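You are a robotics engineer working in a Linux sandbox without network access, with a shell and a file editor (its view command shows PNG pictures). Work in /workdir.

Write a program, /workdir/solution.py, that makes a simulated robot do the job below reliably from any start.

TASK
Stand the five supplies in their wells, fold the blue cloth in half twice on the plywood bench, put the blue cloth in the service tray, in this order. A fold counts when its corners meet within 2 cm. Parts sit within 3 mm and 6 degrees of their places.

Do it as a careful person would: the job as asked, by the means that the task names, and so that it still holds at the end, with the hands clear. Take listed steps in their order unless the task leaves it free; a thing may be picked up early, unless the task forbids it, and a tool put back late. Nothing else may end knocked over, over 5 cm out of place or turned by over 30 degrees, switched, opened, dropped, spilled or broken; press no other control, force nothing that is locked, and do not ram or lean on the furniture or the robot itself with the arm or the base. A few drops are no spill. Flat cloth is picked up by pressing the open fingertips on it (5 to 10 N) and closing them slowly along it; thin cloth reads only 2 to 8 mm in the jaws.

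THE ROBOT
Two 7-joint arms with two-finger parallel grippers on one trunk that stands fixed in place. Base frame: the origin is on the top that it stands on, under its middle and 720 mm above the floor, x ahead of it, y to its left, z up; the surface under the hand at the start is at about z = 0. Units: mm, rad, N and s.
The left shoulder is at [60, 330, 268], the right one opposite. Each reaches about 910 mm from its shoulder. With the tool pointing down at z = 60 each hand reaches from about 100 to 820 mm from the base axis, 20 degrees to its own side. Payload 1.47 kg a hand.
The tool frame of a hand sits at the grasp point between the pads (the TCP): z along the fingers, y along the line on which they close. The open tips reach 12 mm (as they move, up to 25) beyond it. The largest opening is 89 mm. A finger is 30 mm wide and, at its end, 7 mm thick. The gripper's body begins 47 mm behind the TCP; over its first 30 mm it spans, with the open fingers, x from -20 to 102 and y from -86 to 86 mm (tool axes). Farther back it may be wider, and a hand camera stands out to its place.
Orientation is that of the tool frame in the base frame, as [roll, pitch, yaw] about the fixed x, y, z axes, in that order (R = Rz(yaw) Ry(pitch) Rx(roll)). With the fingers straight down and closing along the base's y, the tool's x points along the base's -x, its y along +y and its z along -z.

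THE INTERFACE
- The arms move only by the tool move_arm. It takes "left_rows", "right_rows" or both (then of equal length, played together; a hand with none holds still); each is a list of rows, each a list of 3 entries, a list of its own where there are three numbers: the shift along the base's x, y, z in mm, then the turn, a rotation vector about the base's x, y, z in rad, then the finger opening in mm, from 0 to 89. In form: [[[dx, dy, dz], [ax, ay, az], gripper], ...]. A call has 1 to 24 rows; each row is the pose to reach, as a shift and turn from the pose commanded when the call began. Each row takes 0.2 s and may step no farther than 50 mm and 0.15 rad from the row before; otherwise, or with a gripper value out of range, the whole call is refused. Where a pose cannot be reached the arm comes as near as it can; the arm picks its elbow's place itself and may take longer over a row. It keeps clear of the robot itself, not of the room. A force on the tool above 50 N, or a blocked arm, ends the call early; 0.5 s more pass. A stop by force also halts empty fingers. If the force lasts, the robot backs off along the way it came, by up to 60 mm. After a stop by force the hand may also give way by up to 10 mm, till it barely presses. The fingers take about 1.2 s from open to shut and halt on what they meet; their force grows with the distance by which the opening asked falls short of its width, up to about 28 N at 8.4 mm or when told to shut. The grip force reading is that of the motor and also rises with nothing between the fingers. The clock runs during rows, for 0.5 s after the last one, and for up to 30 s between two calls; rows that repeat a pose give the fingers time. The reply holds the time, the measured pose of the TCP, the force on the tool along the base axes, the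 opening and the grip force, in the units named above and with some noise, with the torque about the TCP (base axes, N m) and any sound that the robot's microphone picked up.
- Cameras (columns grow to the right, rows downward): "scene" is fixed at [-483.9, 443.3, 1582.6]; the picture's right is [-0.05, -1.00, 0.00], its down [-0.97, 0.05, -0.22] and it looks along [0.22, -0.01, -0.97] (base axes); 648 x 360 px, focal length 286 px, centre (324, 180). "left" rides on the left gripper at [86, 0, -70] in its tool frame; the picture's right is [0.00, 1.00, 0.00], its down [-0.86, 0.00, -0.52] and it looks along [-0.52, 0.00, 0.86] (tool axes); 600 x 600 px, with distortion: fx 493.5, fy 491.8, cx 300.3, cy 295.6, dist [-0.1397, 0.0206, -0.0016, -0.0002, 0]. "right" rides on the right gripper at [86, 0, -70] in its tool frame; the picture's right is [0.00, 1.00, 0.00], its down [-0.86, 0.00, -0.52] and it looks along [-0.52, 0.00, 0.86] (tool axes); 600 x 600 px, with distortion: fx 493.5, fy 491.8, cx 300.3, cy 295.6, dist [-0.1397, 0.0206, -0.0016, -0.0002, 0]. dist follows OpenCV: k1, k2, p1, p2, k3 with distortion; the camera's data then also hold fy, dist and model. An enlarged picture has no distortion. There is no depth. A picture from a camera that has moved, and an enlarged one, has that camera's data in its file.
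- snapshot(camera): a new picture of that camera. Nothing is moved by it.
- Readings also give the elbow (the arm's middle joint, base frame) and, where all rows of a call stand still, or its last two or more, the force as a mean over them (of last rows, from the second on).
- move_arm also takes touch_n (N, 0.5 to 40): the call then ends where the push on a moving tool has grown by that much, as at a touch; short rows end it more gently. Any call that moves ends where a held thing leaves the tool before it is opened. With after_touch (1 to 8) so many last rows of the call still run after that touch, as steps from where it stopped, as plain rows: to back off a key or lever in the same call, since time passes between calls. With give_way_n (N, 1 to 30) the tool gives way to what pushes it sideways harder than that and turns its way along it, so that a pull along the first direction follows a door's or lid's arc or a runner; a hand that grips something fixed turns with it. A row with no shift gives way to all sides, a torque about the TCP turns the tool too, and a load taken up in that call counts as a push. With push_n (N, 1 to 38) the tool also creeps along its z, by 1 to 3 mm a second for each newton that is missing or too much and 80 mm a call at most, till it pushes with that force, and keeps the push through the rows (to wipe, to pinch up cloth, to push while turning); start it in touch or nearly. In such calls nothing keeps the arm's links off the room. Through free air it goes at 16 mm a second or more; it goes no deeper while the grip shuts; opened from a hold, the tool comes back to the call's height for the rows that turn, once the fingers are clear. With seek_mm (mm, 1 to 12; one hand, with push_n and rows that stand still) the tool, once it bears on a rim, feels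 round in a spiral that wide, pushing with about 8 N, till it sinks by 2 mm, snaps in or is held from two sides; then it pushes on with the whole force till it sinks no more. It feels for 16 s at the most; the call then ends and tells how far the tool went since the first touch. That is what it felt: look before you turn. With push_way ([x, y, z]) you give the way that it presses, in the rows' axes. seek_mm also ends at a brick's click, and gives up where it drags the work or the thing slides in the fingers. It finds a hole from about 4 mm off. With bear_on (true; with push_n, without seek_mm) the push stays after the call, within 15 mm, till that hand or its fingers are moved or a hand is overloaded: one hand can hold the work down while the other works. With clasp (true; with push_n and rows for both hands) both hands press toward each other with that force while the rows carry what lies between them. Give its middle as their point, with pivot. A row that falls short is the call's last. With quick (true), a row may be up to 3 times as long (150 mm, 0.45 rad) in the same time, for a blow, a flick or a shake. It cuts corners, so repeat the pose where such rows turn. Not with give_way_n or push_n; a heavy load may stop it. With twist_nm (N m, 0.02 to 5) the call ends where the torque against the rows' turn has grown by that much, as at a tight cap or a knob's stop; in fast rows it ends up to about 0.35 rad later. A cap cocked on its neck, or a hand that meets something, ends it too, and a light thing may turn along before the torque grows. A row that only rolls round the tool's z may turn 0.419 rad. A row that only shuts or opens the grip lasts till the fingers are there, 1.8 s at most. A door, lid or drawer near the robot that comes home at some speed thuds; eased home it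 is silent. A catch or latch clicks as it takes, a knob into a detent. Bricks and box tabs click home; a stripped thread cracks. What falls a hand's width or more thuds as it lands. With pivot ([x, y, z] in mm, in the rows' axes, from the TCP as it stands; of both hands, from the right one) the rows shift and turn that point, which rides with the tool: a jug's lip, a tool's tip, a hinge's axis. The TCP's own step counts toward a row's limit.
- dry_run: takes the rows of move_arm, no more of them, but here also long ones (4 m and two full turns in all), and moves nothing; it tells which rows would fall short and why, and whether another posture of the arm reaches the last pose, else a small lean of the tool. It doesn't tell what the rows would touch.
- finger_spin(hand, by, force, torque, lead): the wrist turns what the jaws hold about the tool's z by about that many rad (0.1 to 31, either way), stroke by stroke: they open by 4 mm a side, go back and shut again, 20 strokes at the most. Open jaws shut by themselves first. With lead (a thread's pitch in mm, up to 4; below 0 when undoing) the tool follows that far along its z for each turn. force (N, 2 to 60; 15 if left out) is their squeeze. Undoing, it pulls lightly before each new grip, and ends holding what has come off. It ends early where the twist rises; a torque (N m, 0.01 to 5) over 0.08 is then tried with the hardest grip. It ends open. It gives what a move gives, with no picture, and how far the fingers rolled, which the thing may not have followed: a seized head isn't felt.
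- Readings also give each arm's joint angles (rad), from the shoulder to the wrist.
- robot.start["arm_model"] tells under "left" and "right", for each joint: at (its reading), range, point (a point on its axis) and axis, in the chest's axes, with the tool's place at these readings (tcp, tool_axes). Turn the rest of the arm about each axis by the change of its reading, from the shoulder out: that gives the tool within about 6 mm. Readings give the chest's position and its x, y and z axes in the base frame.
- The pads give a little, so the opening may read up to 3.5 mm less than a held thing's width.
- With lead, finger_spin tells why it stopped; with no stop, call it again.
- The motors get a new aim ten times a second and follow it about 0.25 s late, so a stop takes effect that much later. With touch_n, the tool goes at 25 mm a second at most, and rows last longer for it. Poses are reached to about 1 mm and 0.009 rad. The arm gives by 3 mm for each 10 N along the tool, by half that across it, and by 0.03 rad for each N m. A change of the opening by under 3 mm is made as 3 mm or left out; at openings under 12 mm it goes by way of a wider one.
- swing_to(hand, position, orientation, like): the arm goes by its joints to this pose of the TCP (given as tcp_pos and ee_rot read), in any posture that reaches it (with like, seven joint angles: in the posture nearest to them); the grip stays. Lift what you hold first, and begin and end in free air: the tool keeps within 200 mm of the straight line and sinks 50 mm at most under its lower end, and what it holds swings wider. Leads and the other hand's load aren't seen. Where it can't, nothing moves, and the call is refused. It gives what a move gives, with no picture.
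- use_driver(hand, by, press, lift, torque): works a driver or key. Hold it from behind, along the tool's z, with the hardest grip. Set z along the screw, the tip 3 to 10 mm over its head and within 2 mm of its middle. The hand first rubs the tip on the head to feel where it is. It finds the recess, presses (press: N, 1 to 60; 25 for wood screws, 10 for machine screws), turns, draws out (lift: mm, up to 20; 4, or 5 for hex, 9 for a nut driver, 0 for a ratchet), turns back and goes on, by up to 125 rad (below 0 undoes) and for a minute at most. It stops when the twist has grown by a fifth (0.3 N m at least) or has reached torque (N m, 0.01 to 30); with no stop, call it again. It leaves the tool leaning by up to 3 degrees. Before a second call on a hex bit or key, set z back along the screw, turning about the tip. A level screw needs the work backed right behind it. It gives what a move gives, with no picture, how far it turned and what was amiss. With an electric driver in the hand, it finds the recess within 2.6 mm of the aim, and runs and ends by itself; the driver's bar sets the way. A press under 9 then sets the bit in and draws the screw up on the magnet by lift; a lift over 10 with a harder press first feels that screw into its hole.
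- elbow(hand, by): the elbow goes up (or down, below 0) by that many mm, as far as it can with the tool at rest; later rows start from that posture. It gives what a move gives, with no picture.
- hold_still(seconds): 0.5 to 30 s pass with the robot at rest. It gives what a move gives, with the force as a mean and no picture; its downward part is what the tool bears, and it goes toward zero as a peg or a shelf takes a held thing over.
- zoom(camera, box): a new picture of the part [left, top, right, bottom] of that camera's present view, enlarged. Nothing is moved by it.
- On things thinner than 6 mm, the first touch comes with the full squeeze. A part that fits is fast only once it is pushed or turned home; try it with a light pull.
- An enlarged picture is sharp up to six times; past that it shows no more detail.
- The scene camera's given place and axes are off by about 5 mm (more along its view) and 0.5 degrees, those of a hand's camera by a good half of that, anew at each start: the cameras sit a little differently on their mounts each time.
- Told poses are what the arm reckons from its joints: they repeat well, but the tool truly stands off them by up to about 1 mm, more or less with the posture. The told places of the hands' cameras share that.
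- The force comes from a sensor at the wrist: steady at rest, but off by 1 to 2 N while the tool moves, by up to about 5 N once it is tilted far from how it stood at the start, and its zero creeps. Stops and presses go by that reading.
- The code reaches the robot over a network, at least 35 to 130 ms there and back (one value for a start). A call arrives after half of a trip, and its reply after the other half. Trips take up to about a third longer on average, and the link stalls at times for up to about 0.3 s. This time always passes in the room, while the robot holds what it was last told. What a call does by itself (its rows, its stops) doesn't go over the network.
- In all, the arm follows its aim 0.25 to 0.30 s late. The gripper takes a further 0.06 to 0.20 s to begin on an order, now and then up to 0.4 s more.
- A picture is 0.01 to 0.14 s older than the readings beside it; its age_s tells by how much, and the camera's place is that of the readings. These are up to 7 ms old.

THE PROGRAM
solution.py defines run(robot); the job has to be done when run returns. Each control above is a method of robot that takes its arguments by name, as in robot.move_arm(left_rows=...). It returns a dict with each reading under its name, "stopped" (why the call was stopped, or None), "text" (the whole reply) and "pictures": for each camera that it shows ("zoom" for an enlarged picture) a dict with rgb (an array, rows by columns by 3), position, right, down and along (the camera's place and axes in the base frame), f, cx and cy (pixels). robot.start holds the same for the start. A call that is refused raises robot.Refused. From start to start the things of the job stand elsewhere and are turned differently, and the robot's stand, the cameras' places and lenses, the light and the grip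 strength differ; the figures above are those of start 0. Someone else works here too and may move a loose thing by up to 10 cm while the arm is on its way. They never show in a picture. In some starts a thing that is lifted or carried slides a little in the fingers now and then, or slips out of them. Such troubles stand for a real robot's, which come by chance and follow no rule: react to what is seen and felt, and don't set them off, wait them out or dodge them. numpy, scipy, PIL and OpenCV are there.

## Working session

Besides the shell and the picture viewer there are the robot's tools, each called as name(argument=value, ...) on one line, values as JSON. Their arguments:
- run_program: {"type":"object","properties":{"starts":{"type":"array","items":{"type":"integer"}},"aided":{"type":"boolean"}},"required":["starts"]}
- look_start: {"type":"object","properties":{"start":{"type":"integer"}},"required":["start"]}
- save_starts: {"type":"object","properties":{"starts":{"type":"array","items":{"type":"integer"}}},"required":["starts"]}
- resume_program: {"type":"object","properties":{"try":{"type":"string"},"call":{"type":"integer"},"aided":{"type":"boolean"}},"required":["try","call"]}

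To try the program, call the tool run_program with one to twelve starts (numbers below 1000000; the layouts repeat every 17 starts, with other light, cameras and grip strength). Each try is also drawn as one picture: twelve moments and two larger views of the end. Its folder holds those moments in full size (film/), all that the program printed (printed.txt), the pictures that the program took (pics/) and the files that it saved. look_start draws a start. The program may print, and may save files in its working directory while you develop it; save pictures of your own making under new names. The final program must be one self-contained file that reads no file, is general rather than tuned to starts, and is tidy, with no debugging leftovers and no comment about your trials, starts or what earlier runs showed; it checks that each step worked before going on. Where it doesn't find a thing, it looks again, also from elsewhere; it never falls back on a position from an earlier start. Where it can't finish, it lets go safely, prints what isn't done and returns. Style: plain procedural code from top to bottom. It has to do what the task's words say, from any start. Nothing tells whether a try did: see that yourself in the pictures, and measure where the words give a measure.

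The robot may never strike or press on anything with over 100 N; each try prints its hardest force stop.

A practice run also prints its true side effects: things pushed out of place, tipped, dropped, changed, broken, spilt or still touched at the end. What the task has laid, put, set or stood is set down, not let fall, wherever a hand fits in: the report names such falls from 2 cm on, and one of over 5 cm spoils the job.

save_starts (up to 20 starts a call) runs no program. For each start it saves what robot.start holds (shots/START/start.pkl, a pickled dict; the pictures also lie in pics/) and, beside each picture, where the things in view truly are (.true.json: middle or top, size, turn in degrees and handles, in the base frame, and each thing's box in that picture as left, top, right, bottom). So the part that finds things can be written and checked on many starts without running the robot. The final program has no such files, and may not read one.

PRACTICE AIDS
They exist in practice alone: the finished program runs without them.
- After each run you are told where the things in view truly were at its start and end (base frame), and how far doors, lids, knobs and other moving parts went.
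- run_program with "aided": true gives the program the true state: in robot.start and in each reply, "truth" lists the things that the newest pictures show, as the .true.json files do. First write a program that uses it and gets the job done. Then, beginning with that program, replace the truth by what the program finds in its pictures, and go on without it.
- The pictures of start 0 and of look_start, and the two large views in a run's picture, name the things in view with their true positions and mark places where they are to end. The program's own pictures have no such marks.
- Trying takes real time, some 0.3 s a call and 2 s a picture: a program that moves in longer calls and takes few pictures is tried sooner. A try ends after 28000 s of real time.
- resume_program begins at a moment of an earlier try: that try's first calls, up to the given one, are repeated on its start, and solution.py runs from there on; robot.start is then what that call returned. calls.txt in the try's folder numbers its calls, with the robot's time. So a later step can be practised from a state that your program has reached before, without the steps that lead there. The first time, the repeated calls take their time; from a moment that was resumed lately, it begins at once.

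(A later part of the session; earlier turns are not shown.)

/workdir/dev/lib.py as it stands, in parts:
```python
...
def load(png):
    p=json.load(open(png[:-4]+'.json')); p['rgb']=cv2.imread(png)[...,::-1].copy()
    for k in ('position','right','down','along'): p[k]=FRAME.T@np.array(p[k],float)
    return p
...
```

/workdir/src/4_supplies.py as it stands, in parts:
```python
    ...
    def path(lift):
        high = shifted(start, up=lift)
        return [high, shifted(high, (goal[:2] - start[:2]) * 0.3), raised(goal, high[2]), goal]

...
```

```bash
cd /workdir; cat src/1_motion.py src/5_see_cloth.py
```

```text
import cv2
import numpy as np
from scipy.optimize import least_squares
from scipy.spatial.transform import Rotation as Rot

HANDS = ('left', 'right')
DEG = np.pi / 180
DOWN = np.diag([-1., 1., -1.])
SHOULDER_Z = 268
MAST_RADIUS = 55
CAMERA_AT = np.array([86., 0., -70.])
CAMERA_TILT = 31.15 * DEG
U, V, UP = np.array([1., 0.]), np.array([0., 1.]), np.array([0., 0., 1.])

# What is known while the program runs: the robot, its last reply, the bench frame and so on.
S = {}


# ---------------------------------------------------------------- geometry
# All places are in the bench frame: u along the bench, v across it, z up.
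# A pose is [u, v, z, lean toward u, lean toward v, yaw, finger opening].

def size(v):
    return float(np.linalg.norm(v))


def unit(v):
    return np.asarray(v, float) / max(size(v), 1e-9)


def heading(v):
    return np.arctan2(v[1], v[0])


def way(angle):
    return np.array([np.cos(angle), np.sin(angle)])


def across(v):
    return np.array([-v[1], v[0]])


def turning(a, b):
    """The shortest rotation from one direction to another."""
    normal = np.cross(a, b)
    return Rot.from_rotvec(unit(normal) * np.arctan2(size(normal), np.dot(a, b))).as_matrix()


def shoulder(hand):
    return (S['frame'].T @ [60, 330 if hand == 'left' else -330, 0])[:2]


def axes(p):
    return Rot.from_rotvec([p[4], -p[3], 0]).as_matrix() @ Rot.from_euler('z', p[5]).as_matrix() @ DOWN


def lean_and_yaw(R):
    lean = unit(R[:2, 2]) * np.arccos(np.clip(-R[2, 2], -1, 1))
    turn = Rot.from_rotvec([lean[1], -lean[0], 0]).as_matrix().T @ R @ DOWN
    return lean, np.arctan2(turn[1, 0], turn[0, 0])


def make_pose(hand, at, yaw, lean=(0, 0), grip=None):
    """A pose whose yaw is unwound into the range of the wrist."""
    outward = heading(np.asarray(at)[:2] - shoulder(hand))
    return np.array([*at, *lean, outward + (yaw - outward) % (2 * np.pi), S['grip'][hand] if grip is None else grip])


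def pose_with(hand, at, R, grip=None):
    lean, yaw = lean_and_yaw(R)
    return make_pose(hand, at, yaw, lean, grip)


def pose(hand):
    """The present pose of a hand."""
    reply, frame = S['reply'], S['frame']
    at = frame.T @ reply[hand + '_tcp_pos']
    lean, yaw = lean_and_yaw(frame.T @ Rot.from_euler('xyz', reply[hand + '_ee_rot']).as_matrix())
    q = reply[hand + '_joint angles']
    wound = heading(at[:2] - shoulder(hand)) + np.pi + (q[6] + q[4] * np.cos(q[5])) * (1 if hand == 'left' else -1)
    return np.array([*at, *lean, wound + (yaw - wound + np.pi) % (2 * np.pi) - np.pi, S['grip'][hand]])


def backed_off(p, distance):
    return np.array([*(p[:3] - axes(p)[:, 2] * distance), *p[3:]])


def shifted(p, by=(0, 0), up=0, grip=None):
    return np.array([p[0] + by[0], p[1] + by[1], p[2] + up, *p[3:6], p[6] if grip is None else grip])


def raised(p, z):
    return shifted(p, up=max(0, z - p[2]))


def tip_length(opening):
    return np.interp(opening, [40, 50, 60, 70, 80, 89], [24.5, 22.6, 21, 18.5, 15.5, 12])


def tip_height(p):
    """The height of the lowest corner of the fingertips."""
    R = axes(p)
    return p[2] + R[2, 2] * tip_length(p[6]) - 15 * abs(R[2, 0]) - (p[6] / 2 + 5) * abs(R[2, 1])


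def stretch_of(hand, p):
    """The distance from shoulder to wrist that a pose needs."""
    z = axes(p)[:, 2]
    d = p[:3] - 247 * z - [*shoulder(hand), SHOULDER_Z]
    return size(d - 76 * unit(d - z * (d @ z)))


def in_reach(hand, p):
    return stretch_of(hand, p) < 623 - 14 * size(p[3:5])


def leaning(hand, at, point, yaw, toward=None, least=0, grip=None):
    """The pose that puts a point of the tool at a place, leaning no more than its reach needs."""
    toward = unit(np.asarray(at)[:2] - shoulder(hand) if toward is None else toward)
    for angle in np.arange(least, 88, 2) * DEG:
        p = make_pose(hand, at, yaw, toward * angle, grip)
        p[:3] -= axes(p) @ point
        p[2] += max(0, 2 - tip_height(p))
        if in_reach(hand, p):
            break
    return p


def camera_pose(hand, at, target, yaw, grip=89):
    """The pose that has the hand's camera at a place, looking at a target."""
    along = unit(np.subtract(target, at))
    down = np.array([*way(yaw), 0])
    down = unit(down - along * (down @ along))
    c, s = np.cos(CAMERA_TILT), np.sin(CAMERA_TILT)
    R = np.array([np.cross(down, along), down, along]).T @ [[0, 1, 0], [-c, 0, -s], [-s, 0, c]]
    return pose_with(hand, at - R @ CAMERA_AT, R, grip)


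# ---------------------------------------------------------------- motion

def opening(hand):
    return S['reply'][hand + '_gripper_width']


def rows_to(hand, poses):
    now, frame = pose(hand), S['frame']
    return [[(frame @ (p[:3] - now[:3])).tolist(),
             (frame @ Rot.from_matrix(axes(p) @ axes(now).T).as_rotvec()).tolist(),
             float(np.clip(p[6], 0, 89))] for p in poses]


def move(paths, step=45., turn=0.135, **options):
    """Moves the hands together through their lists of poses; False if a call ended early."""
    stops = {hand: [pose(hand), *path] for hand, path in paths.items()}
    rows = {hand: [] for hand in paths}
    for i in range(min(map(len, paths.values()))):
        legs = {hand: stops[hand][i + 1] - stops[hand][i] for hand in paths}
        n = int(np.ceil(max(max(1, size(d[:3]) / step, (size(d[3:5]) + abs(d[5])) / turn) for d in legs.values())))
        for hand, d in legs.items():
            rows[hand] += [stops[hand][i] + d * k / n for k in range(1, n + 1)]
    check_cans(rows)  #DBG
    while any(rows.values()):
        batch = {hand: rows_to(hand, rows[hand][:24]) for hand in paths}
        n = min([len(r) for r in batch.values()] + [i for r in batch.values() for i, x in enumerate(r) if size(x[1]) > 2.4])
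        reply = S['reply'] = S['robot'].move_arm(**{hand + '_rows': r[:n] for hand, r in batch.items()}, **options)
        for hand in paths:
            S['grip'][hand] = rows[hand][n - 1][6]
            del rows[hand][:n]
        log(reply, paths)  #DBG
        if reply['stopped'] or 'short by' in reply['text']:
            return False
    return True


def move_fast(paths):
    return move(paths, step=120, turn=0.38, quick=True)


def rehearse(hand, poses):
    """What the robot says of a way through poses, without moving."""
    text = S['robot'].dry_run(**{hand + '_rows': rows_to(hand, poses)})['text']
    note('   dry', poses[-1][:3], np.round(poses[-1][3:6] / DEG), text[:230].replace('\n', ' '))  #DBG
    return text


def reachable(hand, poses):
    return 'short by' not in rehearse(hand, poses)


def elbow_up_joints(hand, p):
    """Rough joint angles of the plain posture, elbow up, for a pose."""
    side = 1 if hand == 'right' else -1
    wrist = p[:3] - 247 * axes(p)[:, 2] - [*shoulder(hand), SHOULDER_Z]
    outward, out = heading(wrist), size(wrist[:2]) - 60
    far = np.clip(np.hypot(out, wrist[2]), 120, 640)
    rise = np.arctan2(wrist[2], out) + np.arccos(np.clip((298**2 + far**2 - 351**2) / (2 * 298 * far), -1, 1))
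    q2 = np.pi / 2 - rise - 0.18
    q4 = np.pi + 0.39 - np.arccos(np.clip((298**2 + 351**2 - far**2) / (2 * 298 * 351), -1, 1))
    q6 = max(0.3, q4 - q2 - p[3:5] @ way(outward))
    q1 = outward + heading(S['frame'][:2, 0])
    return [float(q) for q in (side * q1, q2, 0, q4, 0, q6, side * (np.pi - p[5] + outward))]


def swing(hand, p):
    """Takes a hand through free air by its joints; False where there is no such way."""
    frame = S['frame']
    try:
        S['reply'] = S['robot'].swing_to(hand=hand, position=(frame @ p[:3]).tolist(), like=elbow_up_joints(hand, p),
                                         orientation=Rot.from_matrix(frame @ axes(p)).as_euler('xyz').tolist())
        log(S['reply'], [hand], 'swing')  #DBG
    except S['robot'].Refused as e:
        note('swing refused', p, e)  #DBG
        return False
    return not S['reply']['stopped']


def travel(hand, p):
    """Takes an empty hand through free air to a pose."""
    if swing(hand, p):
        return abs(p[6] - S['grip'][hand]) < 3 or move({hand: [p]})
    return move({hand: [p]})


# ---------------------------------------------------------------- cameras

def corrected(picture, error):
    """The picture with its camera shifted and turned a little, in its own axes."""
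    R = np.array([picture['right'], picture['down'], picture['along']]).T
    right, down, along = (R @ Rot.from_rotvec(error[3:]).as_matrix()).T
    return dict(picture, position=picture['position'] + R @ error[:3], right=right, down=down, along=along)


def in_frame(picture, frame):
    return dict(picture, **{key: frame.T @ picture[key] for key in ('position', 'right', 'down', 'along')})


def take_picture(hand):
    reply = S['robot'].snapshot(camera=hand)
    S['truth'] = reply.get('truth')  #DBG
    return corrected(in_frame(reply['pictures'][hand], S['frame']), S['camera error'].get(hand, np.zeros(6)))


def project(picture, points):
    """The pixels at which points appear; NaN for those far outside the view."""
    d = np.asarray(points, float) - picture['position']
    depth = d @ picture['along']
    depth = np.where(depth > 1, depth, np.nan)
    x, y = d @ picture['right'] / depth, d @ picture['down'] / depth
    k1, k2, p1, p2, k3 = picture.get('dist', np.zeros(5))
    r2 = x * x + y * y
    scale = np.where(r2 < 1.3, 1 + r2 * (k1 + r2 * (k2 + r2 * k3)), np.nan)
    return np.stack([picture['cx'] + picture['f'] * (x * scale + 2 * p1 * x * y + p2 * (r2 + 2 * x * x)),
                     picture['cy'] + picture.get('fy', picture['f']) * (y * scale + p1 * (r2 + 2 * y * y) + 2 * p2 * x * y)], -1)


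def sample(image, pixels):
    """An image's values at a two-dimensional array of pixels; zero outside it."""
    pixels = np.nan_to_num(pixels, nan=-9).astype(np.float32)
    return cv2.remap(image, pixels[..., 0], pixels[..., 1], cv2.INTER_LINEAR)


def colours_at(picture, points):
    return sample(picture['rgb'].astype(np.float32), project(picture, points))


def disc(diameter):
    return cv2.getStructuringElement(cv2.MORPH_ELLIPSE, (diameter, diameter))


def top_view(picture, low, high, z):
    """The picture as a map of the plane at height z, one pixel a millimetre; rows run along v."""
    u, v = np.meshgrid(np.arange(low[0], high[0]), np.arange(low[1], high[1]))
    return colours_at(picture, np.dstack([u, v, np.full(u.shape, z)]))



# ---------------------------------------------------------------- seeing the cloth

SIDE = 336


def blueness_of(colours):
    return (colours[..., 2] - colours[..., 0]) / (colours[..., 2] + colours[..., 0] + 12)


def cloth_outline(top, low):
    """The outline of the largest blue patch in a top view, or None."""
    top = cv2.GaussianBlur(top, (0, 0), 0.8)
    red, green, blue = cv2.split(top)
    blueness = blueness_of(top)
    core = ((blueness > 0.18) & (green > 1.1 * red) & (blue > 25)).astype(np.uint8)
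    core = cv2.morphologyEx(core, cv2.MORPH_OPEN, disc(3))
    if core.sum() < 1500:
        return None
    bench = cv2.dilate(core, disc(31)) > cv2.dilate(core, disc(15))
    limit = np.median(blueness[bench])
    near = cv2.dilate(core, disc(13)) | cv2.morphologyEx(core, cv2.MORPH_CLOSE, disc(35))
    mask = near & (blueness > (limit + np.median(blueness[core > 0])) / 2 - 0.08)
    mask = cv2.morphologyEx(mask, cv2.MORPH_OPEN, disc(3))
    contours = cv2.findContours(mask, cv2.RETR_EXTERNAL, cv2.CHAIN_APPROX_NONE)[0]
    return max(contours, key=cv2.contourArea)[:, 0] + np.asarray(low, float)


def area_of(outline):
    return cv2.contourArea(outline.astype(np.float32))


def tips_of(outline, radius=30):
    """The outline's tips, sharpest first, each as (place, inward direction, share of a disc that is cloth)."""
    pixels = np.round(outline - outline.min(0) + radius + 1).astype(np.int32)
    mask = np.zeros(pixels.max(0)[::-1] + radius + 2, np.float32)
    cv2.drawContours(mask, [pixels[:, None]], -1, 1, -1)
    y, x = np.mgrid[-radius:radius + 1, -radius:radius + 1].astype(np.float32)
    ring = (x * x + y * y <= radius * radius).astype(np.float32)
    share, dx, dy = [cv2.filter2D(mask, -1, k)[pixels[:, 1], pixels[:, 0]] for k in (ring / ring.sum(), ring * x, ring * y)]
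    tips = []
    for i in np.argsort(share):
        if share[i] < 0.45 and all(size(outline[i] - tip[0]) > 30 for tip in tips):
            tips.append((outline[i], unit([dx[i], dy[i]]), share[i]))
    return tips


def fit_edge(outline, a, b):
    """The outline's straight edge near a to b, as (point, direction, share of its length that is on the line)."""
    point, along, length = (a + b) / 2, unit(b - a), size(b - a)
    for band in (14, 7, 4):
        s, off = (outline - point) @ along, (outline - point) @ across(along)
        chosen = (abs(s) < length / 2 - 6) & (abs(off) < band)
        if chosen.sum() < 20:
            return point, along, 0
        slope, offset = np.polyfit(s[chosen], off[chosen], 1)
        point, along = point + across(along) * offset, unit(along + across(along) * slope)
    return point, along, len(np.unique(np.floor(s[chosen] / 4))) * 4 / (length - 8)


def crossing(first, second):
    return first[0] + first[1] * np.linalg.solve(np.array([first[1], -second[1]]).T, second[0] - first[0])[0]


def corner_near(outline, guess, ways, reach):
    """Where the edges meet that leave a guessed corner in two directions."""
    first, second = [fit_edge(outline, guess + along * 10, guess + along * length) for along, length in zip(ways, reach)]
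    return crossing(first, second) if min(first[2], second[2]) > 0.45 and abs(first[1] @ second[1]) < 0.4 else guess


def corners_of(outline):
    """The corners of a roughly rectangular outline: front right, front left, back left, back right."""
    box = cv2.boxPoints(cv2.minAreaRect(outline.astype(np.float32))).astype(float)
    box = np.roll(box, -np.argmax([unit(box[k] - box[(k + 1) % 4]) @ U for k in range(4)]), 0)
    edges = [fit_edge(outline, box[k], box[(k + 1) % 4]) for k in range(4)]
    if max(abs(edges[k - 1][1] @ edges[k][1]) for k in range(4)) > 0.5:
        return box
    return np.array([corner_near(outline, crossing(edges[k - 1], edges[k]), (edges[k][1], -edges[k - 1][1]), (120, 120)) for k in range(4)])


def sides_of(corners):
    """The lengths of the front, left, back and right sides."""
    return np.linalg.norm(np.roll(corners, -1, 0) - corners, axis=1)


def gap_at(outline, corner):
    """How much of a corner is missing, as where it is bent over."""
    return np.linalg.norm(outline - corner, axis=1).min()


def lies_spread(outline):
    """Whether the cloth lies open, with a whole edge toward the front."""
    b, a, back_left, back_right = corners_of(outline)
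    along = unit(b - a)
    note('   note spread?', round(size(b - a)), round(along[1], 2), round(area_of(outline) / SIDE**2, 2), round(fit_edge(outline, a, b)[2], 2),  #DBG
         round(unit(a - back_left) @ along, 2), round(unit(b - back_right) @ along, 2), round(gap_at(outline, a)), round(gap_at(outline, b)))  #DBG
    return (abs(size(b - a) - SIDE) < 14 and along[0] > 0.92 and area_of(outline) > 0.68 * SIDE**2 and fit_edge(outline, a, b)[2] > 0.5
            and abs(unit(a - back_left) @ along) < 0.2 and abs(unit(b - back_right) @ along) < 0.2
            and max(gap_at(outline, a), gap_at(outline, b)) < 36 and a[0] < 640)


def see_cloth(hand, camera, target, tag='look'):
    """Looks from a place at the bench right of the tray; gives the cloth's outline or None."""
    travel(hand, camera_pose(hand, np.array(camera), [*target, 0], np.pi))
    picture = take_picture(hand)
    low = np.round([S['tray'][0] + 124, -400])
    S['view'] = top_view(picture, low, (low[0] + 640, 500), 2.), low
    outline = cloth_outline(*S['view'])
    keep_cloth(tag, picture, *S['view'], outline, corners_of(outline) if outline is not None else [])  #DBG
    return outline


def look_at_cloth(centre, height=590, tag='look'):
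    return see_cloth('right', (*centre, height), centre, tag)


def front_edge():
    """Where the plywood ends toward the front in the last view."""
    top, low = S['view']
    warmth = -np.median(blueness_of(top[:, 180:430]), 1)
    v = low[1] + np.arange(3, len(warmth) - 3)
    return v[np.argmax((warmth[:-6] - warmth[6:]) * (v > S['tray'][1] + TRAY_HALF[1]) * (np.median(top[6:, 180:430, 0], 1) > 3))]


def corner_ahead(hand, ahead):
    """The corner of the lying cloth ahead of a hand that holds the other end, and how much of it is missing; or None."""
    side = U * (1 if hand == 'right' else -1)
    low = np.round(held_at(hand)[:2] + ahead * 155 - [130, 95])
    picture = take_picture(hand)
    top = top_view(picture, low, low + [260, 190], 1.)
    outline = cloth_outline(top, low)
    if outline is None:
        return None
    tip = outline[np.argmax(outline @ (side + ahead))]
    if top[tuple(np.clip(tip + ahead * 8 - low, 0, [259, 189]).astype(int)[::-1])].max() < 1:
        return None
    near = outline[np.linalg.norm(outline - tip, axis=1) < 55]
    corner = corner_near(outline, side * np.max(near @ side) + ahead * np.max(near @ ahead), (-side, -ahead), (100, 70))
    note('   note ahead', hand, tip, corner, round(gap_at(outline, corner), 1)); true_corners('ahead')  #DBG
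    keep_marked('ahead_' + hand, picture, [[*tip, 1], [*corner, 1]])  #DBG
    return corner, gap_at(outline, corner)
```

```bash
cd /workdir; cat dev/brief.sh dev/dig.sh dev/errs.py dev/go.sh dev/k.py; cat src/0_debug.py; dev/brief.sh $(ls runs | grep ^094) | cut -c1-900
```

```text
#!/bin/bash
for r in "$@"; do echo $r $(grep -E "note pinched|note span|>>|note spread|note elbow now|refused|note bare" runs/$r/log.txt | sed 's/ *note //; s/pinched //; s/right/R/; s/left/L/; s/ 36 / /; s/^ *>> \(.\{44\}\).*/[\1]/; s/spread? \([0-9]*\) [^ ]* \([^ ]*\) .*/<\1 \2>/; s/span \([0-9]*\) .*/s\1/; s/swing refused \(.\{18\}\).*/REF\1/' | tr '\n' ';'); done
#!/bin/bash
# dig.sh run : digest of the cloth log
for r in "$@"; do echo "== $r"; grep -E "CLOTH|note|>>|refused" runs/$r/log.txt | grep -vE "CLOTH (${SKIP:-trail|bare})|>> *(The|the) (picture|pictures)" | awk '$1!="CLOTH" {print; next} {k=$2 $3} k!=p {print} {p=k}' | sed 's/, /,/g; s/^ *//; s/^note //; s/^CLOTH/C/' | cut -c1-${W:-135}; done
import sys,re,json,numpy as np,glob,os
# per run: strip offsets (top - bottom) and square offsets in the square's own frame
np.set_printoptions(precision=0,suppress=True,linewidth=200)
def rows(run):
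    out=[]
    for l in open(f'runs/{run}/log.txt'):
        m=re.match(r'\s+CLOTH (\w+) (\d+) (\[\[.*\]\]) ',l)
        if m: out.append((m[1],int(m[2]),np.array(json.loads(m[3]),float)))
        m=re.match(r'\s+note sides (\w+) (.*)',l)
        if m: out.append(('sides',m[1],m[2]))
    return out
f=lambda a:'('+','.join(f'{x:3.0f}' for x in a)+')'
for run in sys.argv[1:]:
    order=None; line=run[:3]+run[9:].rjust(5)
    for tag,t,C in rows(run):
        if tag=='ahead':
            top=np.argsort(-C[:,2])[:2]; bot=[k for k in range(4) if k not in top]
            tl,tr=sorted(top,key=lambda k:C[k,0]); bl,br=sorted(bot,key=lambda k:C[k,0]); order=[tl,bl,br,tr]
        if order is None and tag in('way','square','strip'): order=json.loads(os.environ.get('ORDER','[1,2,3,0]'))
        if tag=='strip':
            c=C[order]; line+=f'\n   {t:4d} strip  L{f(c[0]-c[1])} R{f(c[3]-c[2])} {max(np.linalg.norm(c[0]-c[1]),np.linalg.norm(c[3]-c[2])):3.0f}'
        if tag in('square','ready','tray'):
            c=C[order]; a=np.radians({'square':90,'ready':28,'tray':45}[tag]); d=c[:,:2]-c[1:3,:2].mean(0)
            x,y=[np.array([np.cos(a+s),np.sin(a+s)]) for s in (np.pi/4,-np.pi/4)]
            loc=np.column_stack([d@x,d@y,c[:,2]])
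            D=np.linalg.norm(c[:,None]-c,axis=2).max(); D2=np.linalg.norm(c[:,None,:2]-c[:,:2],axis=2).max()
            line+=f'\n   {t:4d} {tag:6s} '+' '.join(n+f(p) for n,p in zip(('TL','BL','BR','TR'),loc))+f' max {D:3.0f} flat {D2:3.0f}'
        if tag=='sides' and t!='ready': line+='  '+C.replace(', ',',').replace('. ',' ')[:34]
    print(line)
#!/bin/bash
# go.sh 'python statements changing P'
cd /workdir; (cat /tmp/p0.py; echo "$1") > /tmp/p.py; ./build.sh /tmp/p.py dev/begin.py ${2:-dev/exp_f1.py}
import pickle,cv2,numpy as np,glob,sys,os,re
run=os.environ.get('RUN') or sorted(os.listdir('runs'))[-1]
fs=[f for f in sorted(glob.glob(f'runs/{run}/K*.pkl')) if re.search(sys.argv[1],f)]
n=int(sys.argv[2]) if len(sys.argv)>2 else 3; sz=int(sys.argv[3]) if len(sys.argv)>3 else 600
ims=[]
for f in fs:
    im=cv2.resize(np.ascontiguousarray(pickle.load(open(f,'rb'))['picture']['rgb'][...,::-1]),(sz,sz),interpolation=cv2.INTER_AREA)
    cv2.putText(im,os.path.basename(f)[:-4],(4,14),0,0.5,(0,255,255),1); ims.append(im)
while len(ims)%n: ims.append(ims[0]*0)
cv2.imwrite('/tmp/m.png',np.vstack([np.hstack(ims[i:i+n]) for i in range(0,len(ims),n)]))
import pickle
import numpy as np
LOG = open('log.txt', 'a', buffering=1)
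np.set_printoptions(precision=1, suppress=True, linewidth=200)
def note(*a): print(*a, file=LOG)
def log(r, hs, tag=''):
    for h in hs:
        p = pose(h)
        note(f"{r['time']:6.1f} {tag} {h[0]} {p[:3]} l{np.degrees(p[3:5]).round(1)} y{np.degrees(p[5]):.0f} F{S['frame'].T@r[h+'_wrist_force']} w{r[h+'_gripper_width']} T{(S['frame'].T@r[h+'_ft_torque']*1000).round()} q{np.round(r[h+'_joint angles'],1).tolist()}")
    std = ('time:', 'left_', 'right_', 'chest', 'left joints', 'right joints', 'stops so far')
    for l in r['text'].split('\n'):
        if not l.startswith(std): note('    >>', l)
def truth(name):
    for t in S.get('truth') or []:
        if t['name'] == name and 'centre' in t: return t
def true_corners(tag=''):
    t = truth('blue cloth')
    if not t: return None
    C = np.array(t['own_corners']) @ S['frame']
    d = [round(size(C[i] - C[j])) for i, j in ((0, 1), (1, 2), (2, 3), (3, 0), (0, 2), (1, 3))]
    note('   CLOTH', tag, round(S['reply']['time']), C.round().astype(int).tolist(), d, t['lies_open'], t['top_z']); return C
def keep(tag, **what):
    S['n'] = S.get('n', 0) + 1
    file = f"K{S['n']:02d}_{tag}"
    pickle.dump(dict(what, truth=S.get('truth'), frame=S['frame'], tray=S.get('tray')), open(file + '.pkl', 'wb'))
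    return file
def keep_cloth(tag, picture, top, low, outline, marks=()):
    C = true_corners(tag)
    name = keep(tag, picture=picture)
    im = np.ascontiguousarray(top[..., ::-1].astype(np.uint8))
    at = lambda p: tuple(int(x) for x in np.asarray(p)[:2] - low)
    if outline is not None: cv2.drawContours(im, [(outline - low).astype(np.int32)[:, None]], -1, (255, 255, 255), 1)
    for p in marks: cv2.circle(im, at(p), 7, (0, 255, 255), 1)
    for p in C if C is not None else []: cv2.circle(im, at(p), 4, (0, 0, 255), -1)
    cv2.imwrite(name + '.png', im[::-1])

def true_place(name):
    t = truth(name)
    return t and (np.array(t['centre']) @ S['frame'], t['tilt'])
def keep_marked(tag, picture, points):
    im = np.ascontiguousarray(picture['rgb'][..., ::-1])
    for q in np.nan_to_num(project(picture, points)).astype(int): cv2.circle(im, tuple(map(int, q)), 4, (0, 255, 255), 1)
    cv2.imwrite(keep(tag, picture=picture) + '.jpg', im)

def check_cans(rows):
    if 'edge' not in S: return
    body = [[x, y, z] for z, xs, ys in ((24, (-15, 15), (-20, 20)), (-20, (-15, 15), (-55, 55)), (-47, (-20, 40, 102), (-86, -43, 0, 43, 86)), (-77, (-40, 40, 105), (-86, -43, 0, 43, 86)), (-130, (-50, 0, 50), (-50, 0, 50)), (-200, (-50, 0, 50), (-50, 0, 50))) for x in xs for y in ys if not (x > 50 and abs(y) > 50)]
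    for hand, ps in rows.items():
        best = (999,)
        for p in ps:
            pts = p[:3] + np.array(body) @ axes(p).T
            for name, s in SUPPLIES.items():
                gap = np.maximum(np.linalg.norm(pts[:, :2] - well_of(name), axis=1) - s[0] / 2, pts[:, 2] - s[1] - 4).min()
                if gap < best[0]: best = (round(gap), name, p[:3].round().tolist())
        if best[0] < 45: note('   note CAN', hand, best)
094_start51 <188 0.22>;R 36.0 3.6;L 36.0 2.4;s373;<433 0.44>;R 36.0 2.0;s265;<339 0.78>;R 36.0 2.4;s258;<287 0.78>;[stopped in row 2 (R hand): the held thing L ];R 20.0 0.8;R 20.0 1.2;R 20.0 0.0;R 24.0 2.0;<174 0.19>;R 36.0 3.6;L 36.0 2.8;s229;<234 0.4>;R 36.0 2.0;s257;<333 0.88>;<333 0.91>;bare L 0.0 2.0;bare R 0.0 2.4;napkin 34 50 4.4;R 20.0 1.2;[stopped in row 2 (R hand): the held thing L ];R 20.0 0.0;R 20.0 2.4;<193 0.2>;R 36.0 4.0;L 36.0 7.6;s341;
094_start52 <161 0.21>;R 36.0 8.8;L 36.0 2.9;s399;<323 0.45>;R 36.0 4.5;R 20.0 1.9;s235;<308 0.86>;R 36.0 2.9;s263;<308 0.91>;[stopped in row 2 (R hand): the held thing L ];R 20.0 0.3;R 20.0 1.9;<93 0.18>;R 36.0 4.0;L 36.0 2.9;s388;<328 0.42>;R 36.0 0.0;R 36.0 0.0;R 36.0 1.3;<466 0.46>;R 20.0 0.0;R 20.0 0.0;R 20.0 2.9;<121 0.15>;R 36.0 2.4;L 36.0 2.9;s384;<435 0.44>;[stopped in row 2 (R hand): the held thing L ];R 36.0 0.0;R 36.0 1.9;s261;
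094_start53 <191 0.18>;R 36.0 3.7;L 36.0 2.8;s326;<316 0.46>;[stopped in row 2 (R hand): the held thing L ];R 36.0 0.0;R 36.0 2.5;s250;<329 0.89>;<329 0.91>;bare L 0.0 2.5;bare R 0.0 2.5;napkin 22 46 2.5;[stopped in row 5 (R hand): the held thing L ];napkin 34 54 39.7;[R hand out of reach, approached as far as th];[stopped in row 2 (R hand): the held thing L ];R 20.0 0.0;R 20.0 1.6;R 20.0 2.5;<211 0.21>;R 36.0 9.6;L 36.0 2.8;s284;<350 0.32>;R 36.0 3.7;[stopped in row 2 (R hand): the held thing L ];R 20.0 0.0;R 20.0 1.9;s307;<289 0.42>;R 36.0 3.1;s285;<311 0.38>;R 20.0 1.6;R 20.0 1.9;<148 0.16>;R 36.0 9.9;
094_start55 <187 0.19>;R 36.0 3.2;L 36.0 2.8;s341;<256 0.51>;R 36.0 2.5;[stopped in row 18 (R hand): the held thing L];<164 0.16>;R 20.0 1.5;R 20.0 1.5;R 20.0 0.0;R 24.0 2.8;<122 0.16>;R 36.0 2.5;L 36.0 2.0;s267;<294 0.49>;R 36.0 2.5;s255;<334 0.88>;<334 0.9>;bare L 0.0 2.8;bare R 0.0 1.5;napkin 22 46 4.5;R 20.0 0.0;[stopped in row 2 (R hand): the held thing L ];R 20.0 0.8;[stopped in row 2 (R hand): the held thing L ];R 20.0 0.0;R 24.0 2.5;<124 0.21>;R 36.0 4.0;L 36.0 2.0;s266;
094_start57 <174 0.21>;R 36.0 3.4;L 36.0 1.9;s366;<319 0.46>;R 36.0 3.0;s269;<333 0.9>;<333 0.94>;bare L 0.0 1.9;bare R 0.0 1.9;napkin 34 50 3.4;napkin 22 54 4.6;R 20.0 1.9;<123 0.12>;R 36.0 2.3;L 36.0 3.0;s309;<300 0.61>;R 36.0 2.7;s263;<314 0.85>;R 36.0 2.3;s261;<320 0.84>;R 20.0 1.1;R 20.0 1.1;R 20.0 1.1;R 24.0 1.5;R 18.0 0.0;<324 0.89>;bare L 0.0 1.9;bare R 0.0 2.7;napkin 22 46 3.4;napkin 34 54 9.9;
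094_start58 <224 0.23>;R 36.0 3.8;L 36.0 1.9;s368;<424 0.4>;R 36.0 2.6;s269;<331 0.92>;<331 0.95>;<331 0.95>;bare L 0.0 2.9;bare R 0.0 3.2;napkin 22 46 3.5;napkin 34 54 3.5;[stopped in row 2 (R hand): the held thing L ];napkin 14 56 3.5;[stopped in row 2 (R hand): the held thing L ];R 20.0 0.0;R 20.0 1.9;<116 0.16>;R 36.0 2.6;L 36.0 2.9;s322;<285 0.47>;R 36.0 2.6;s327;<254 0.41>;R 36.0 3.8;R 20.0 1.9;s278;<179 0.28>;R 20.0 2.6;<192 0.19>;R 36.0 4.5;L 36.0 2.9;s315;
094_start59 <142 0.19>;R 36.0 3.8;L 36.0 3.5;s384;<340 0.44>;R 36.0 0.0;R 36.0 1.6;R 36.0 1.9;s251;<330 0.78>;<330 0.81>;bare L 0.0 2.6;bare R 0.0 2.6;napkin 34 50 6.7;R 20.0 2.6;<155 0.19>;R 36.0 1.3;R 36.0 2.6;L 36.0 2.6;s350;<416 0.44>;R 36.0 8.0;[stopped in row 2 (R hand): the held thing L ];R 20.0 0.0;R 20.0 1.6;R 20.0 1.3;R 24.0 0.0;R 18.0 1.3;<328 0.51>;R 20.0 9.0;R 20.0 1.9;
094_start60 <185 0.2>;R 36.0 4.7;L 36.0 3.1;s362;<327 0.46>;R 36.0 2.3;s268;<320 0.75>;R 36.0 2.3;s253;<333 0.83>;bare L 0.0 2.7;bare R 0.0 1.6;napkin 34 50 7.4;R 20.0 0.4;R 20.0 2.0;<117 0.15>;R 36.0 9.8;L 36.0 2.7;s304;<322 0.59>;R 36.0 2.7;s314;<285 0.43>;R 36.0 4.3;R 20.0 1.6;[stopped in row 2 (R hand): the held thing L ];R 20.0 0.0;[stopped in row 2 (R hand): the held thing L ];R 20.0 0.0;R 24.0 2.0;s253;<334 0.69>;bare L 0.0 2.7;bare R 0.0 3.1;
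094_start61 <176 0.26>;R 36.0 3.2;L 36.0 3.6;s348;<312 0.46>;R 36.0 4.0;[stopped in row 2 (R hand): the held thing L ];R 20.0 0.7;R 20.0 0.0;R 20.0 2.2;s271;<302 0.83>;R 36.0 3.2;s271;<308 0.82>;[stopped in row 2 (R hand): the held thing L ];R 20.0 0.0;R 20.0 2.2;<116 0.21>;R 36.0 3.2;L 36.0 2.9;s247;<281 0.37>;R 36.0 4.3;[stopped in row 2 (R hand): the held thing L ];R 20.0 0.0;R 20.0 3.2;s297;<260 0.36>;[stopped in row 6 (R hand): the held thing L ];R 36.0 2.9;s301;<326 0.27>;R 20.0 2.2;<219 0.21>;R 36.0 4.3;L 36.0 3.2;s265;
094_start63 <135 0.23>;R 36.0 4.4;L 36.0 2.7;s324;<377 0.47>;R 36.0 2.4;s254;<328 0.81>;<327 0.84>;bare L 0.0 2.4;bare R 0.0 2.7;napkin 34 50 4.1;R 20.0 2.0;<81 0.18>;R 36.0 8.8;L 36.0 2.4;s373;<404 0.44>;R 36.0 4.4;[stopped in row 2 (R hand): the held thing L ];R 20.0 0.9;R 20.0 1.2;R 20.0 2.4;s249;<330 0.89>;<330 0.91>;bare L 0.0 2.0;bare R 0.0 2.0;napkin 22 46 4.4;
094_start64 <151 0.22>;R 36.0 4.0;L 36.0 2.9;s359;<406 0.39>;R 36.0 2.0;s265;<331 0.89>;<331 0.92>;bare L 0.0 2.3;bare R 0.0 2.3;napkin 22 46 3.2;napkin 34 54 5.2;[stopped in row 2 (R hand): the held thing L ];R 20.0 0.0;[stopped in row 2 (R hand): the held thing L ];R 20.0 0.0;R 20.0 1.3;R 24.0 2.0;<171 0.17>;R 36.0 4.9;L 36.0 0.4;L 36.0 2.0;s318;<362 0.52>;R 36.0 3.2;s254;<330 0.8>;<330 0.83>;bare L 0.0 2.3;bare R 0.0 2.0;napkin 34 50 5.9;
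094_start66 <205 0.19>;R 36.0 3.6;L 36.0 2.8;s364;<418 0.42>;R 36.0 1.6;R 36.0 2.0;s232;<330 0.85>;<331 0.87>;bare L 0.0 2.8;bare R 0.0 2.8;napkin 34 50 4.0;R 20.0 2.0;<187 0.2>;R 36.0 1.6;R 36.0 3.2;L 36.0 3.2;s222;<247 0.25>;R 36.0 2.0;s186;<265 0.3>;R 36.0 2.8;s202;<287 0.37>;R 20.0 0.0;R 20.0 2.4;<172 0.17>;R 36.0 9.6;L 36.0 2.4;s328;
```

```bash
cd /workdir; python3 dev/errs.py $(ls runs | grep ^091) | grep -v ready; for r in $(ls runs | grep ^091); do echo $r $(grep -h "napkin" runs/$r/log.txt); done; ls runs | cut -c1-3 | uniq -c | tr '\n' ' '; ls runs/094_start63; tail -30 runs/094_start63/printed.txt
```

```text
091   34
    170 strip  L(  3, -6,  1) R( -3, -6,  1)   7  [337 162 341 167.] [5,0,2,1] 56144
    209 square TL(  6,-11,  3) BL(  2, -3,  1) BR( -2,  3,  4) TR( -5,  0, 11) max  17 flat  16  [172 173 169 170.] [0,7,1,1] 28943
    253 tray   TL(  4, -5,  8) BL(  2,  0,  7) BR( -2,  0, 11) TR( -4, -3, 15) max  12 flat   9
091   35
    213 strip  L(  8, -3, 11) R(-10,-16,  2)  19  [340 167 339 166.] [5,3,2,1] 56930
    256 square TL(  3,-12,  5) BL( -0, -1,  6) BR(  0,  1,  9) TR( -7,-15, 12) max  18 flat  18  [170 177 169 171.] [1,1,5,1] 29462
    299 tray   TL(  6, -3, 10) BL(  1,  1, 17) BR( -1, -1, 18) TR( -5,-15, 16) max  17 flat  17
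091   36
    192 strip  L( 27, -7, 23) R(  4, -5,  1)  36  [341 158 341 164.] [7,1,0,1] 55505
    234 square TL( 42,-38,  1) BL( 23,-13,  2) BR(-23, 13,  2) TR( 30,-30,  9) max  84 flat  84  [165 222 172 179.] [9,38,2,7] 3182
091   37
    291 strip  L(  6,  2, 10) R( -2, -6,  5)  12  [340 159 340 166.] [8,2,1,2] 56095
    329 square TL(  7,-14,  6) BL( -0, -3,  3) BR(  0,  3,  5) TR(  4, -9, 14) max  18 flat  18  [175 180 169 171.] [2,10,1,1] 2958
091   39
    213 strip  L( 16,-14, 23) R( -7,  0,  4)  31  [337 164 339 158.] [1,5,2,2] 55670
    256 square TL(  2, -6,  1) BL(  2, -2,  2) BR( -2,  2,  9) TR( 14,-14,  8) max  23 flat  23  [178 177 171 173.] [6,14,1,2] 3002
    302 tray   TL(  5, -1,  5) BL(  3, -1,  7) BR( -3,  1, 15) TR( 14,-11, 14) max  21 flat  21
091   44
091   45
    194 strip  L(  3, -9,  3) R(  1, -5,  2)  10  [337 167 343 161.] [4,3,1,0] 56370
    237 square TL(  2, -5,  1) BL(  2, -0,  7) BR( -2,  0,  6) TR( 10,-10,  2) max  17 flat  16  [170 177 170 172.] [4,7,2,2] 29792
    281 tray   TL(  4,  0,  5) BL(  2,  0, 11) BR( -2, -0, 11) TR(  8, -8, 14) max  13 flat  13
091   46
    194 strip  L(  9,  2, 14) R(  1, -5,  3)  17  [341 165 340 163.] [6,3,1,1] 56470
    233 square TL( 44,-33,  1) BL( 21,-10,  2) BR(-21, 10,  1) TR( 46,-37,  1) max  81 flat  81  [171 223 171 175.] [10,41,3,6] 311
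091   47
    199 strip  L(  7, -4,  3) R( -3, -8,  5)  10  [333 165 338 159.] [0,1,2,1] 55670
    241 square TL( 39,-45,  1) BL( 27,-17,  2) BR(-27, 17,  4) TR(  7,-21,  4) max  90 flat  90  [185 229 166 177.] [4,60,1,14] 302
091   48
    175 strip  L( 20, -2, 12) R( -2, -6,  3)  23  [336 161 340 166.] [1,2,1,1] 56328
    217 square TL( 11,-18,  1) BL( -3, -1,  1) BR(  3,  1,  6) TR( 16,-22, 12) max  30 flat  28  [187 167 175 179.] [15,4,3,9] 3041
    258 tray   TL( 16, -1, 28) BL(  1,  1, 34) BR( -1, -1, 37) TR( 18, -3, 27) max  22 flat  19
091   49
    203 strip  L(  5,-12,  5) R( -9,  0,  2)  14  [335 166 340 164.] [1,1,2,0] 56300
    246 square TL(  2, -8,  1) BL(  2, -3,  1) BR( -2,  3,  6) TR( 13,-16,  6) max  24 flat  24  [174 179 169 171.] [5,11,3,2] 2993
    289 tray   TL(  3, -4,  5) BL(  2, -2,  6) BR( -2,  2, 11) TR( 14,-14, 12) max  23 flat  23
091   50
    295 strip  L( 15, -6,  2) R( -1,-13,  2)  16  [338 164 338 161.] [4,1,2,0] 56020
091_start34
091_start35
091_start36
091_start37
091_start39
091_start44
091_start45
091_start46
091_start47
091_start48
091_start49
091_start50
      1 002       1 003       1 004       4 005       3 006       6 007       8 008       1 009       1 010       1 011       1 012       1 013       1 014       1 015       1 016       1 017       1 018       1 019       1 020       1 021       1 022       1 023       1 024       1 025       1 026      12 027       9 028       4 029       6 030       1 031       8 032       3 033       3 034       2 035      10 036       8 037      10 038       1 039       1 040       1 041       1 042       1 043       1 044       1 045       1 046       1 047       1 048       1 049       1 050       1 051       1 052       1 053       1 054       1 055       1 056       1 057       1 058       1 059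       1 060       1 061       1 062       1 063       1 064       1 065       1 066       1 067       1 068       1 069       1 070      12 071       1 072       1 073       1 074       1 075       1 076       1 077       1 078       1 079       1 080       1 081       1 082       1 083       1 084       1 085       1 086       1 087       1 088       1 089      12 090      12 091       1 092       1 093      12 094 K01_cal.pkl
K02_cal.pkl
K03_cal.pkl
K04_cal.pkl
K05_bench.pkl
K05_bench.png
K06_trail.pkl
K06_trail.png
K07_wide.pkl
K07_wide.png
K08_wide.pkl
K08_wide.png
K09_bench.pkl
K09_bench.png
K10_bare_left.jpg
K10_bare_left.pkl
K11_bare_right.jpg
K11_bare_right.pkl
K12_ahead_left.jpg
K12_ahead_left.pkl
K13_ahead_right.jpg
K13_ahead_right.pkl
K14_strip.pkl
K14_strip.png
K15_square.pkl
K15_square.png
K16_near.pkl
K16_near.png
K17_bench.pkl
K17_bench.png
K18_bench.pkl
K18_bench.png
K19_trail.pkl
K19_trail.png
K20_trail.pkl
K20_trail.png
K21_wide.pkl
K21_wide.png
K22_wide.pkl
K22_wide.png
K23_bench.pkl
K23_bench.png
K24_bare_left.jpg
K24_bare_left.pkl
K25_bare_right.jpg
K25_bare_right.pkl
K26_ahead_left.jpg
K26_ahead_left.pkl
K27_ahead_right.jpg
K27_ahead_right.pkl
K28_strip.pkl
K28_strip.png
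K29_square.pkl
K29_square.png
K30_near.pkl
K30_near.png
K31_ready.pkl
K31_ready.png
K32_tray.jpg
K32_tray.pkl
calls.txt
film
film.png
log.txt
pics
printed.txt
solution.py
stowed True
```

```bash
cd /workdir; for f in f1 f2 h1 m1 n1 n5 q1 roll iron s1 p1 d1; do echo "=== $f $(stat -c %y dev/exp_$f.py | cut -c12-16) $(wc -l < dev/exp_$f.py)"; grep -E '^def |"""' dev/exp_$f.py | cut -c1-150 | head -8; done; python3 - <<'E'
import pickle,glob
d=pickle.load(open(sorted(glob.glob('runs/094_start63/K*tray.pkl'))[-1],'rb'))
for t in d['truth']:
    if 'cloth' in t['name']: print(t)
E
```

```text
=== f1 05:45 39
def front_corners(centre, height, tag):
def fold_all(corners):
def run(robot):
=== f2 08:56 9
def run(robot):
=== h1 08:17 27
def run(robot):
=== m1 07:19 34
def side_look(tag, target, z=60):
def fold_middle(corners):
def run(robot):
=== n1 08:25 23
def run(robot):
=== n5 08:51 44
def slide(corners, goal, turn):
def napkin(stops, step=20):
def run(robot):
=== q1 10:11 15
def run(robot):
=== roll 01:47 23
def run(robot):
=== iron 05:56 25
def shot(tag):
def run(robot):
=== s1 07:57 20
def run(robot):
=== p1 07:25 23
def run(robot):
=== d1 08:05 19
def run(robot):
{'name': 'blue cloth', 'centre': [367.0, -160.0, 10.0], 'corners': [[250.0, -148.0, 15.0], [345.0, -275.0, 14.0], [489.0, -174.0, 5.0], [400.0, -49.0, 10.0]], 'top_z': 33.0, 'own_corners': [[467.0, -169.0, 5.0], [445.0, -179.0, 11.0], [483.0, -172.0, 21.0], [489.0, -174.0, 5.0]], 'lies_open': 0.27}
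```

```bash
cd /workdir; cat > /tmp/mm.py <<'E'
import cv2,sys,glob,numpy as np,os
# mm.py cols cx cy half pattern... : crop of top views centred on the cloth
cols=int(sys.argv[1]); half=int(sys.argv[2]); out=int(sys.argv[3]); ims=[]
for pat in sys.argv[4:]:
  for f in sorted(glob.glob('runs/'+pat)):
    im=cv2.imread(f); m=(im.min(2)>250); ys,xs=np.nonzero(m)
    cx,cy=((xs.min()+xs.max())//2,(ys.min()+ys.max())//2) if len(xs) else (300,400)
    im=cv2.copyMakeBorder(im,half,half,half,half,0)[cy:cy+2*half,cx:cx+2*half]
    im=cv2.resize(im,(out,out),interpolation=cv2.INTER_AREA if out<2*half else cv2.INTER_CUBIC)
    cv2.putText(im,f.split('/')[1].replace('_start','/')+' '+os.path.basename(f)[:-4],(3,13),0,0.45,(0,255,255),1); ims.append(im)
while len(ims)%cols: ims.append(ims[0]*0)
cv2.imwrite('/tmp/m.png',np.vstack([np.hstack(ims[i:i+cols]) for i in range(0,len(ims),cols)]))
E
cp /tmp/mm.py dev/mm.py; python3 dev/mm.py 4 200 400 '094*/K*strip.png'
```

```text
(no output)
```

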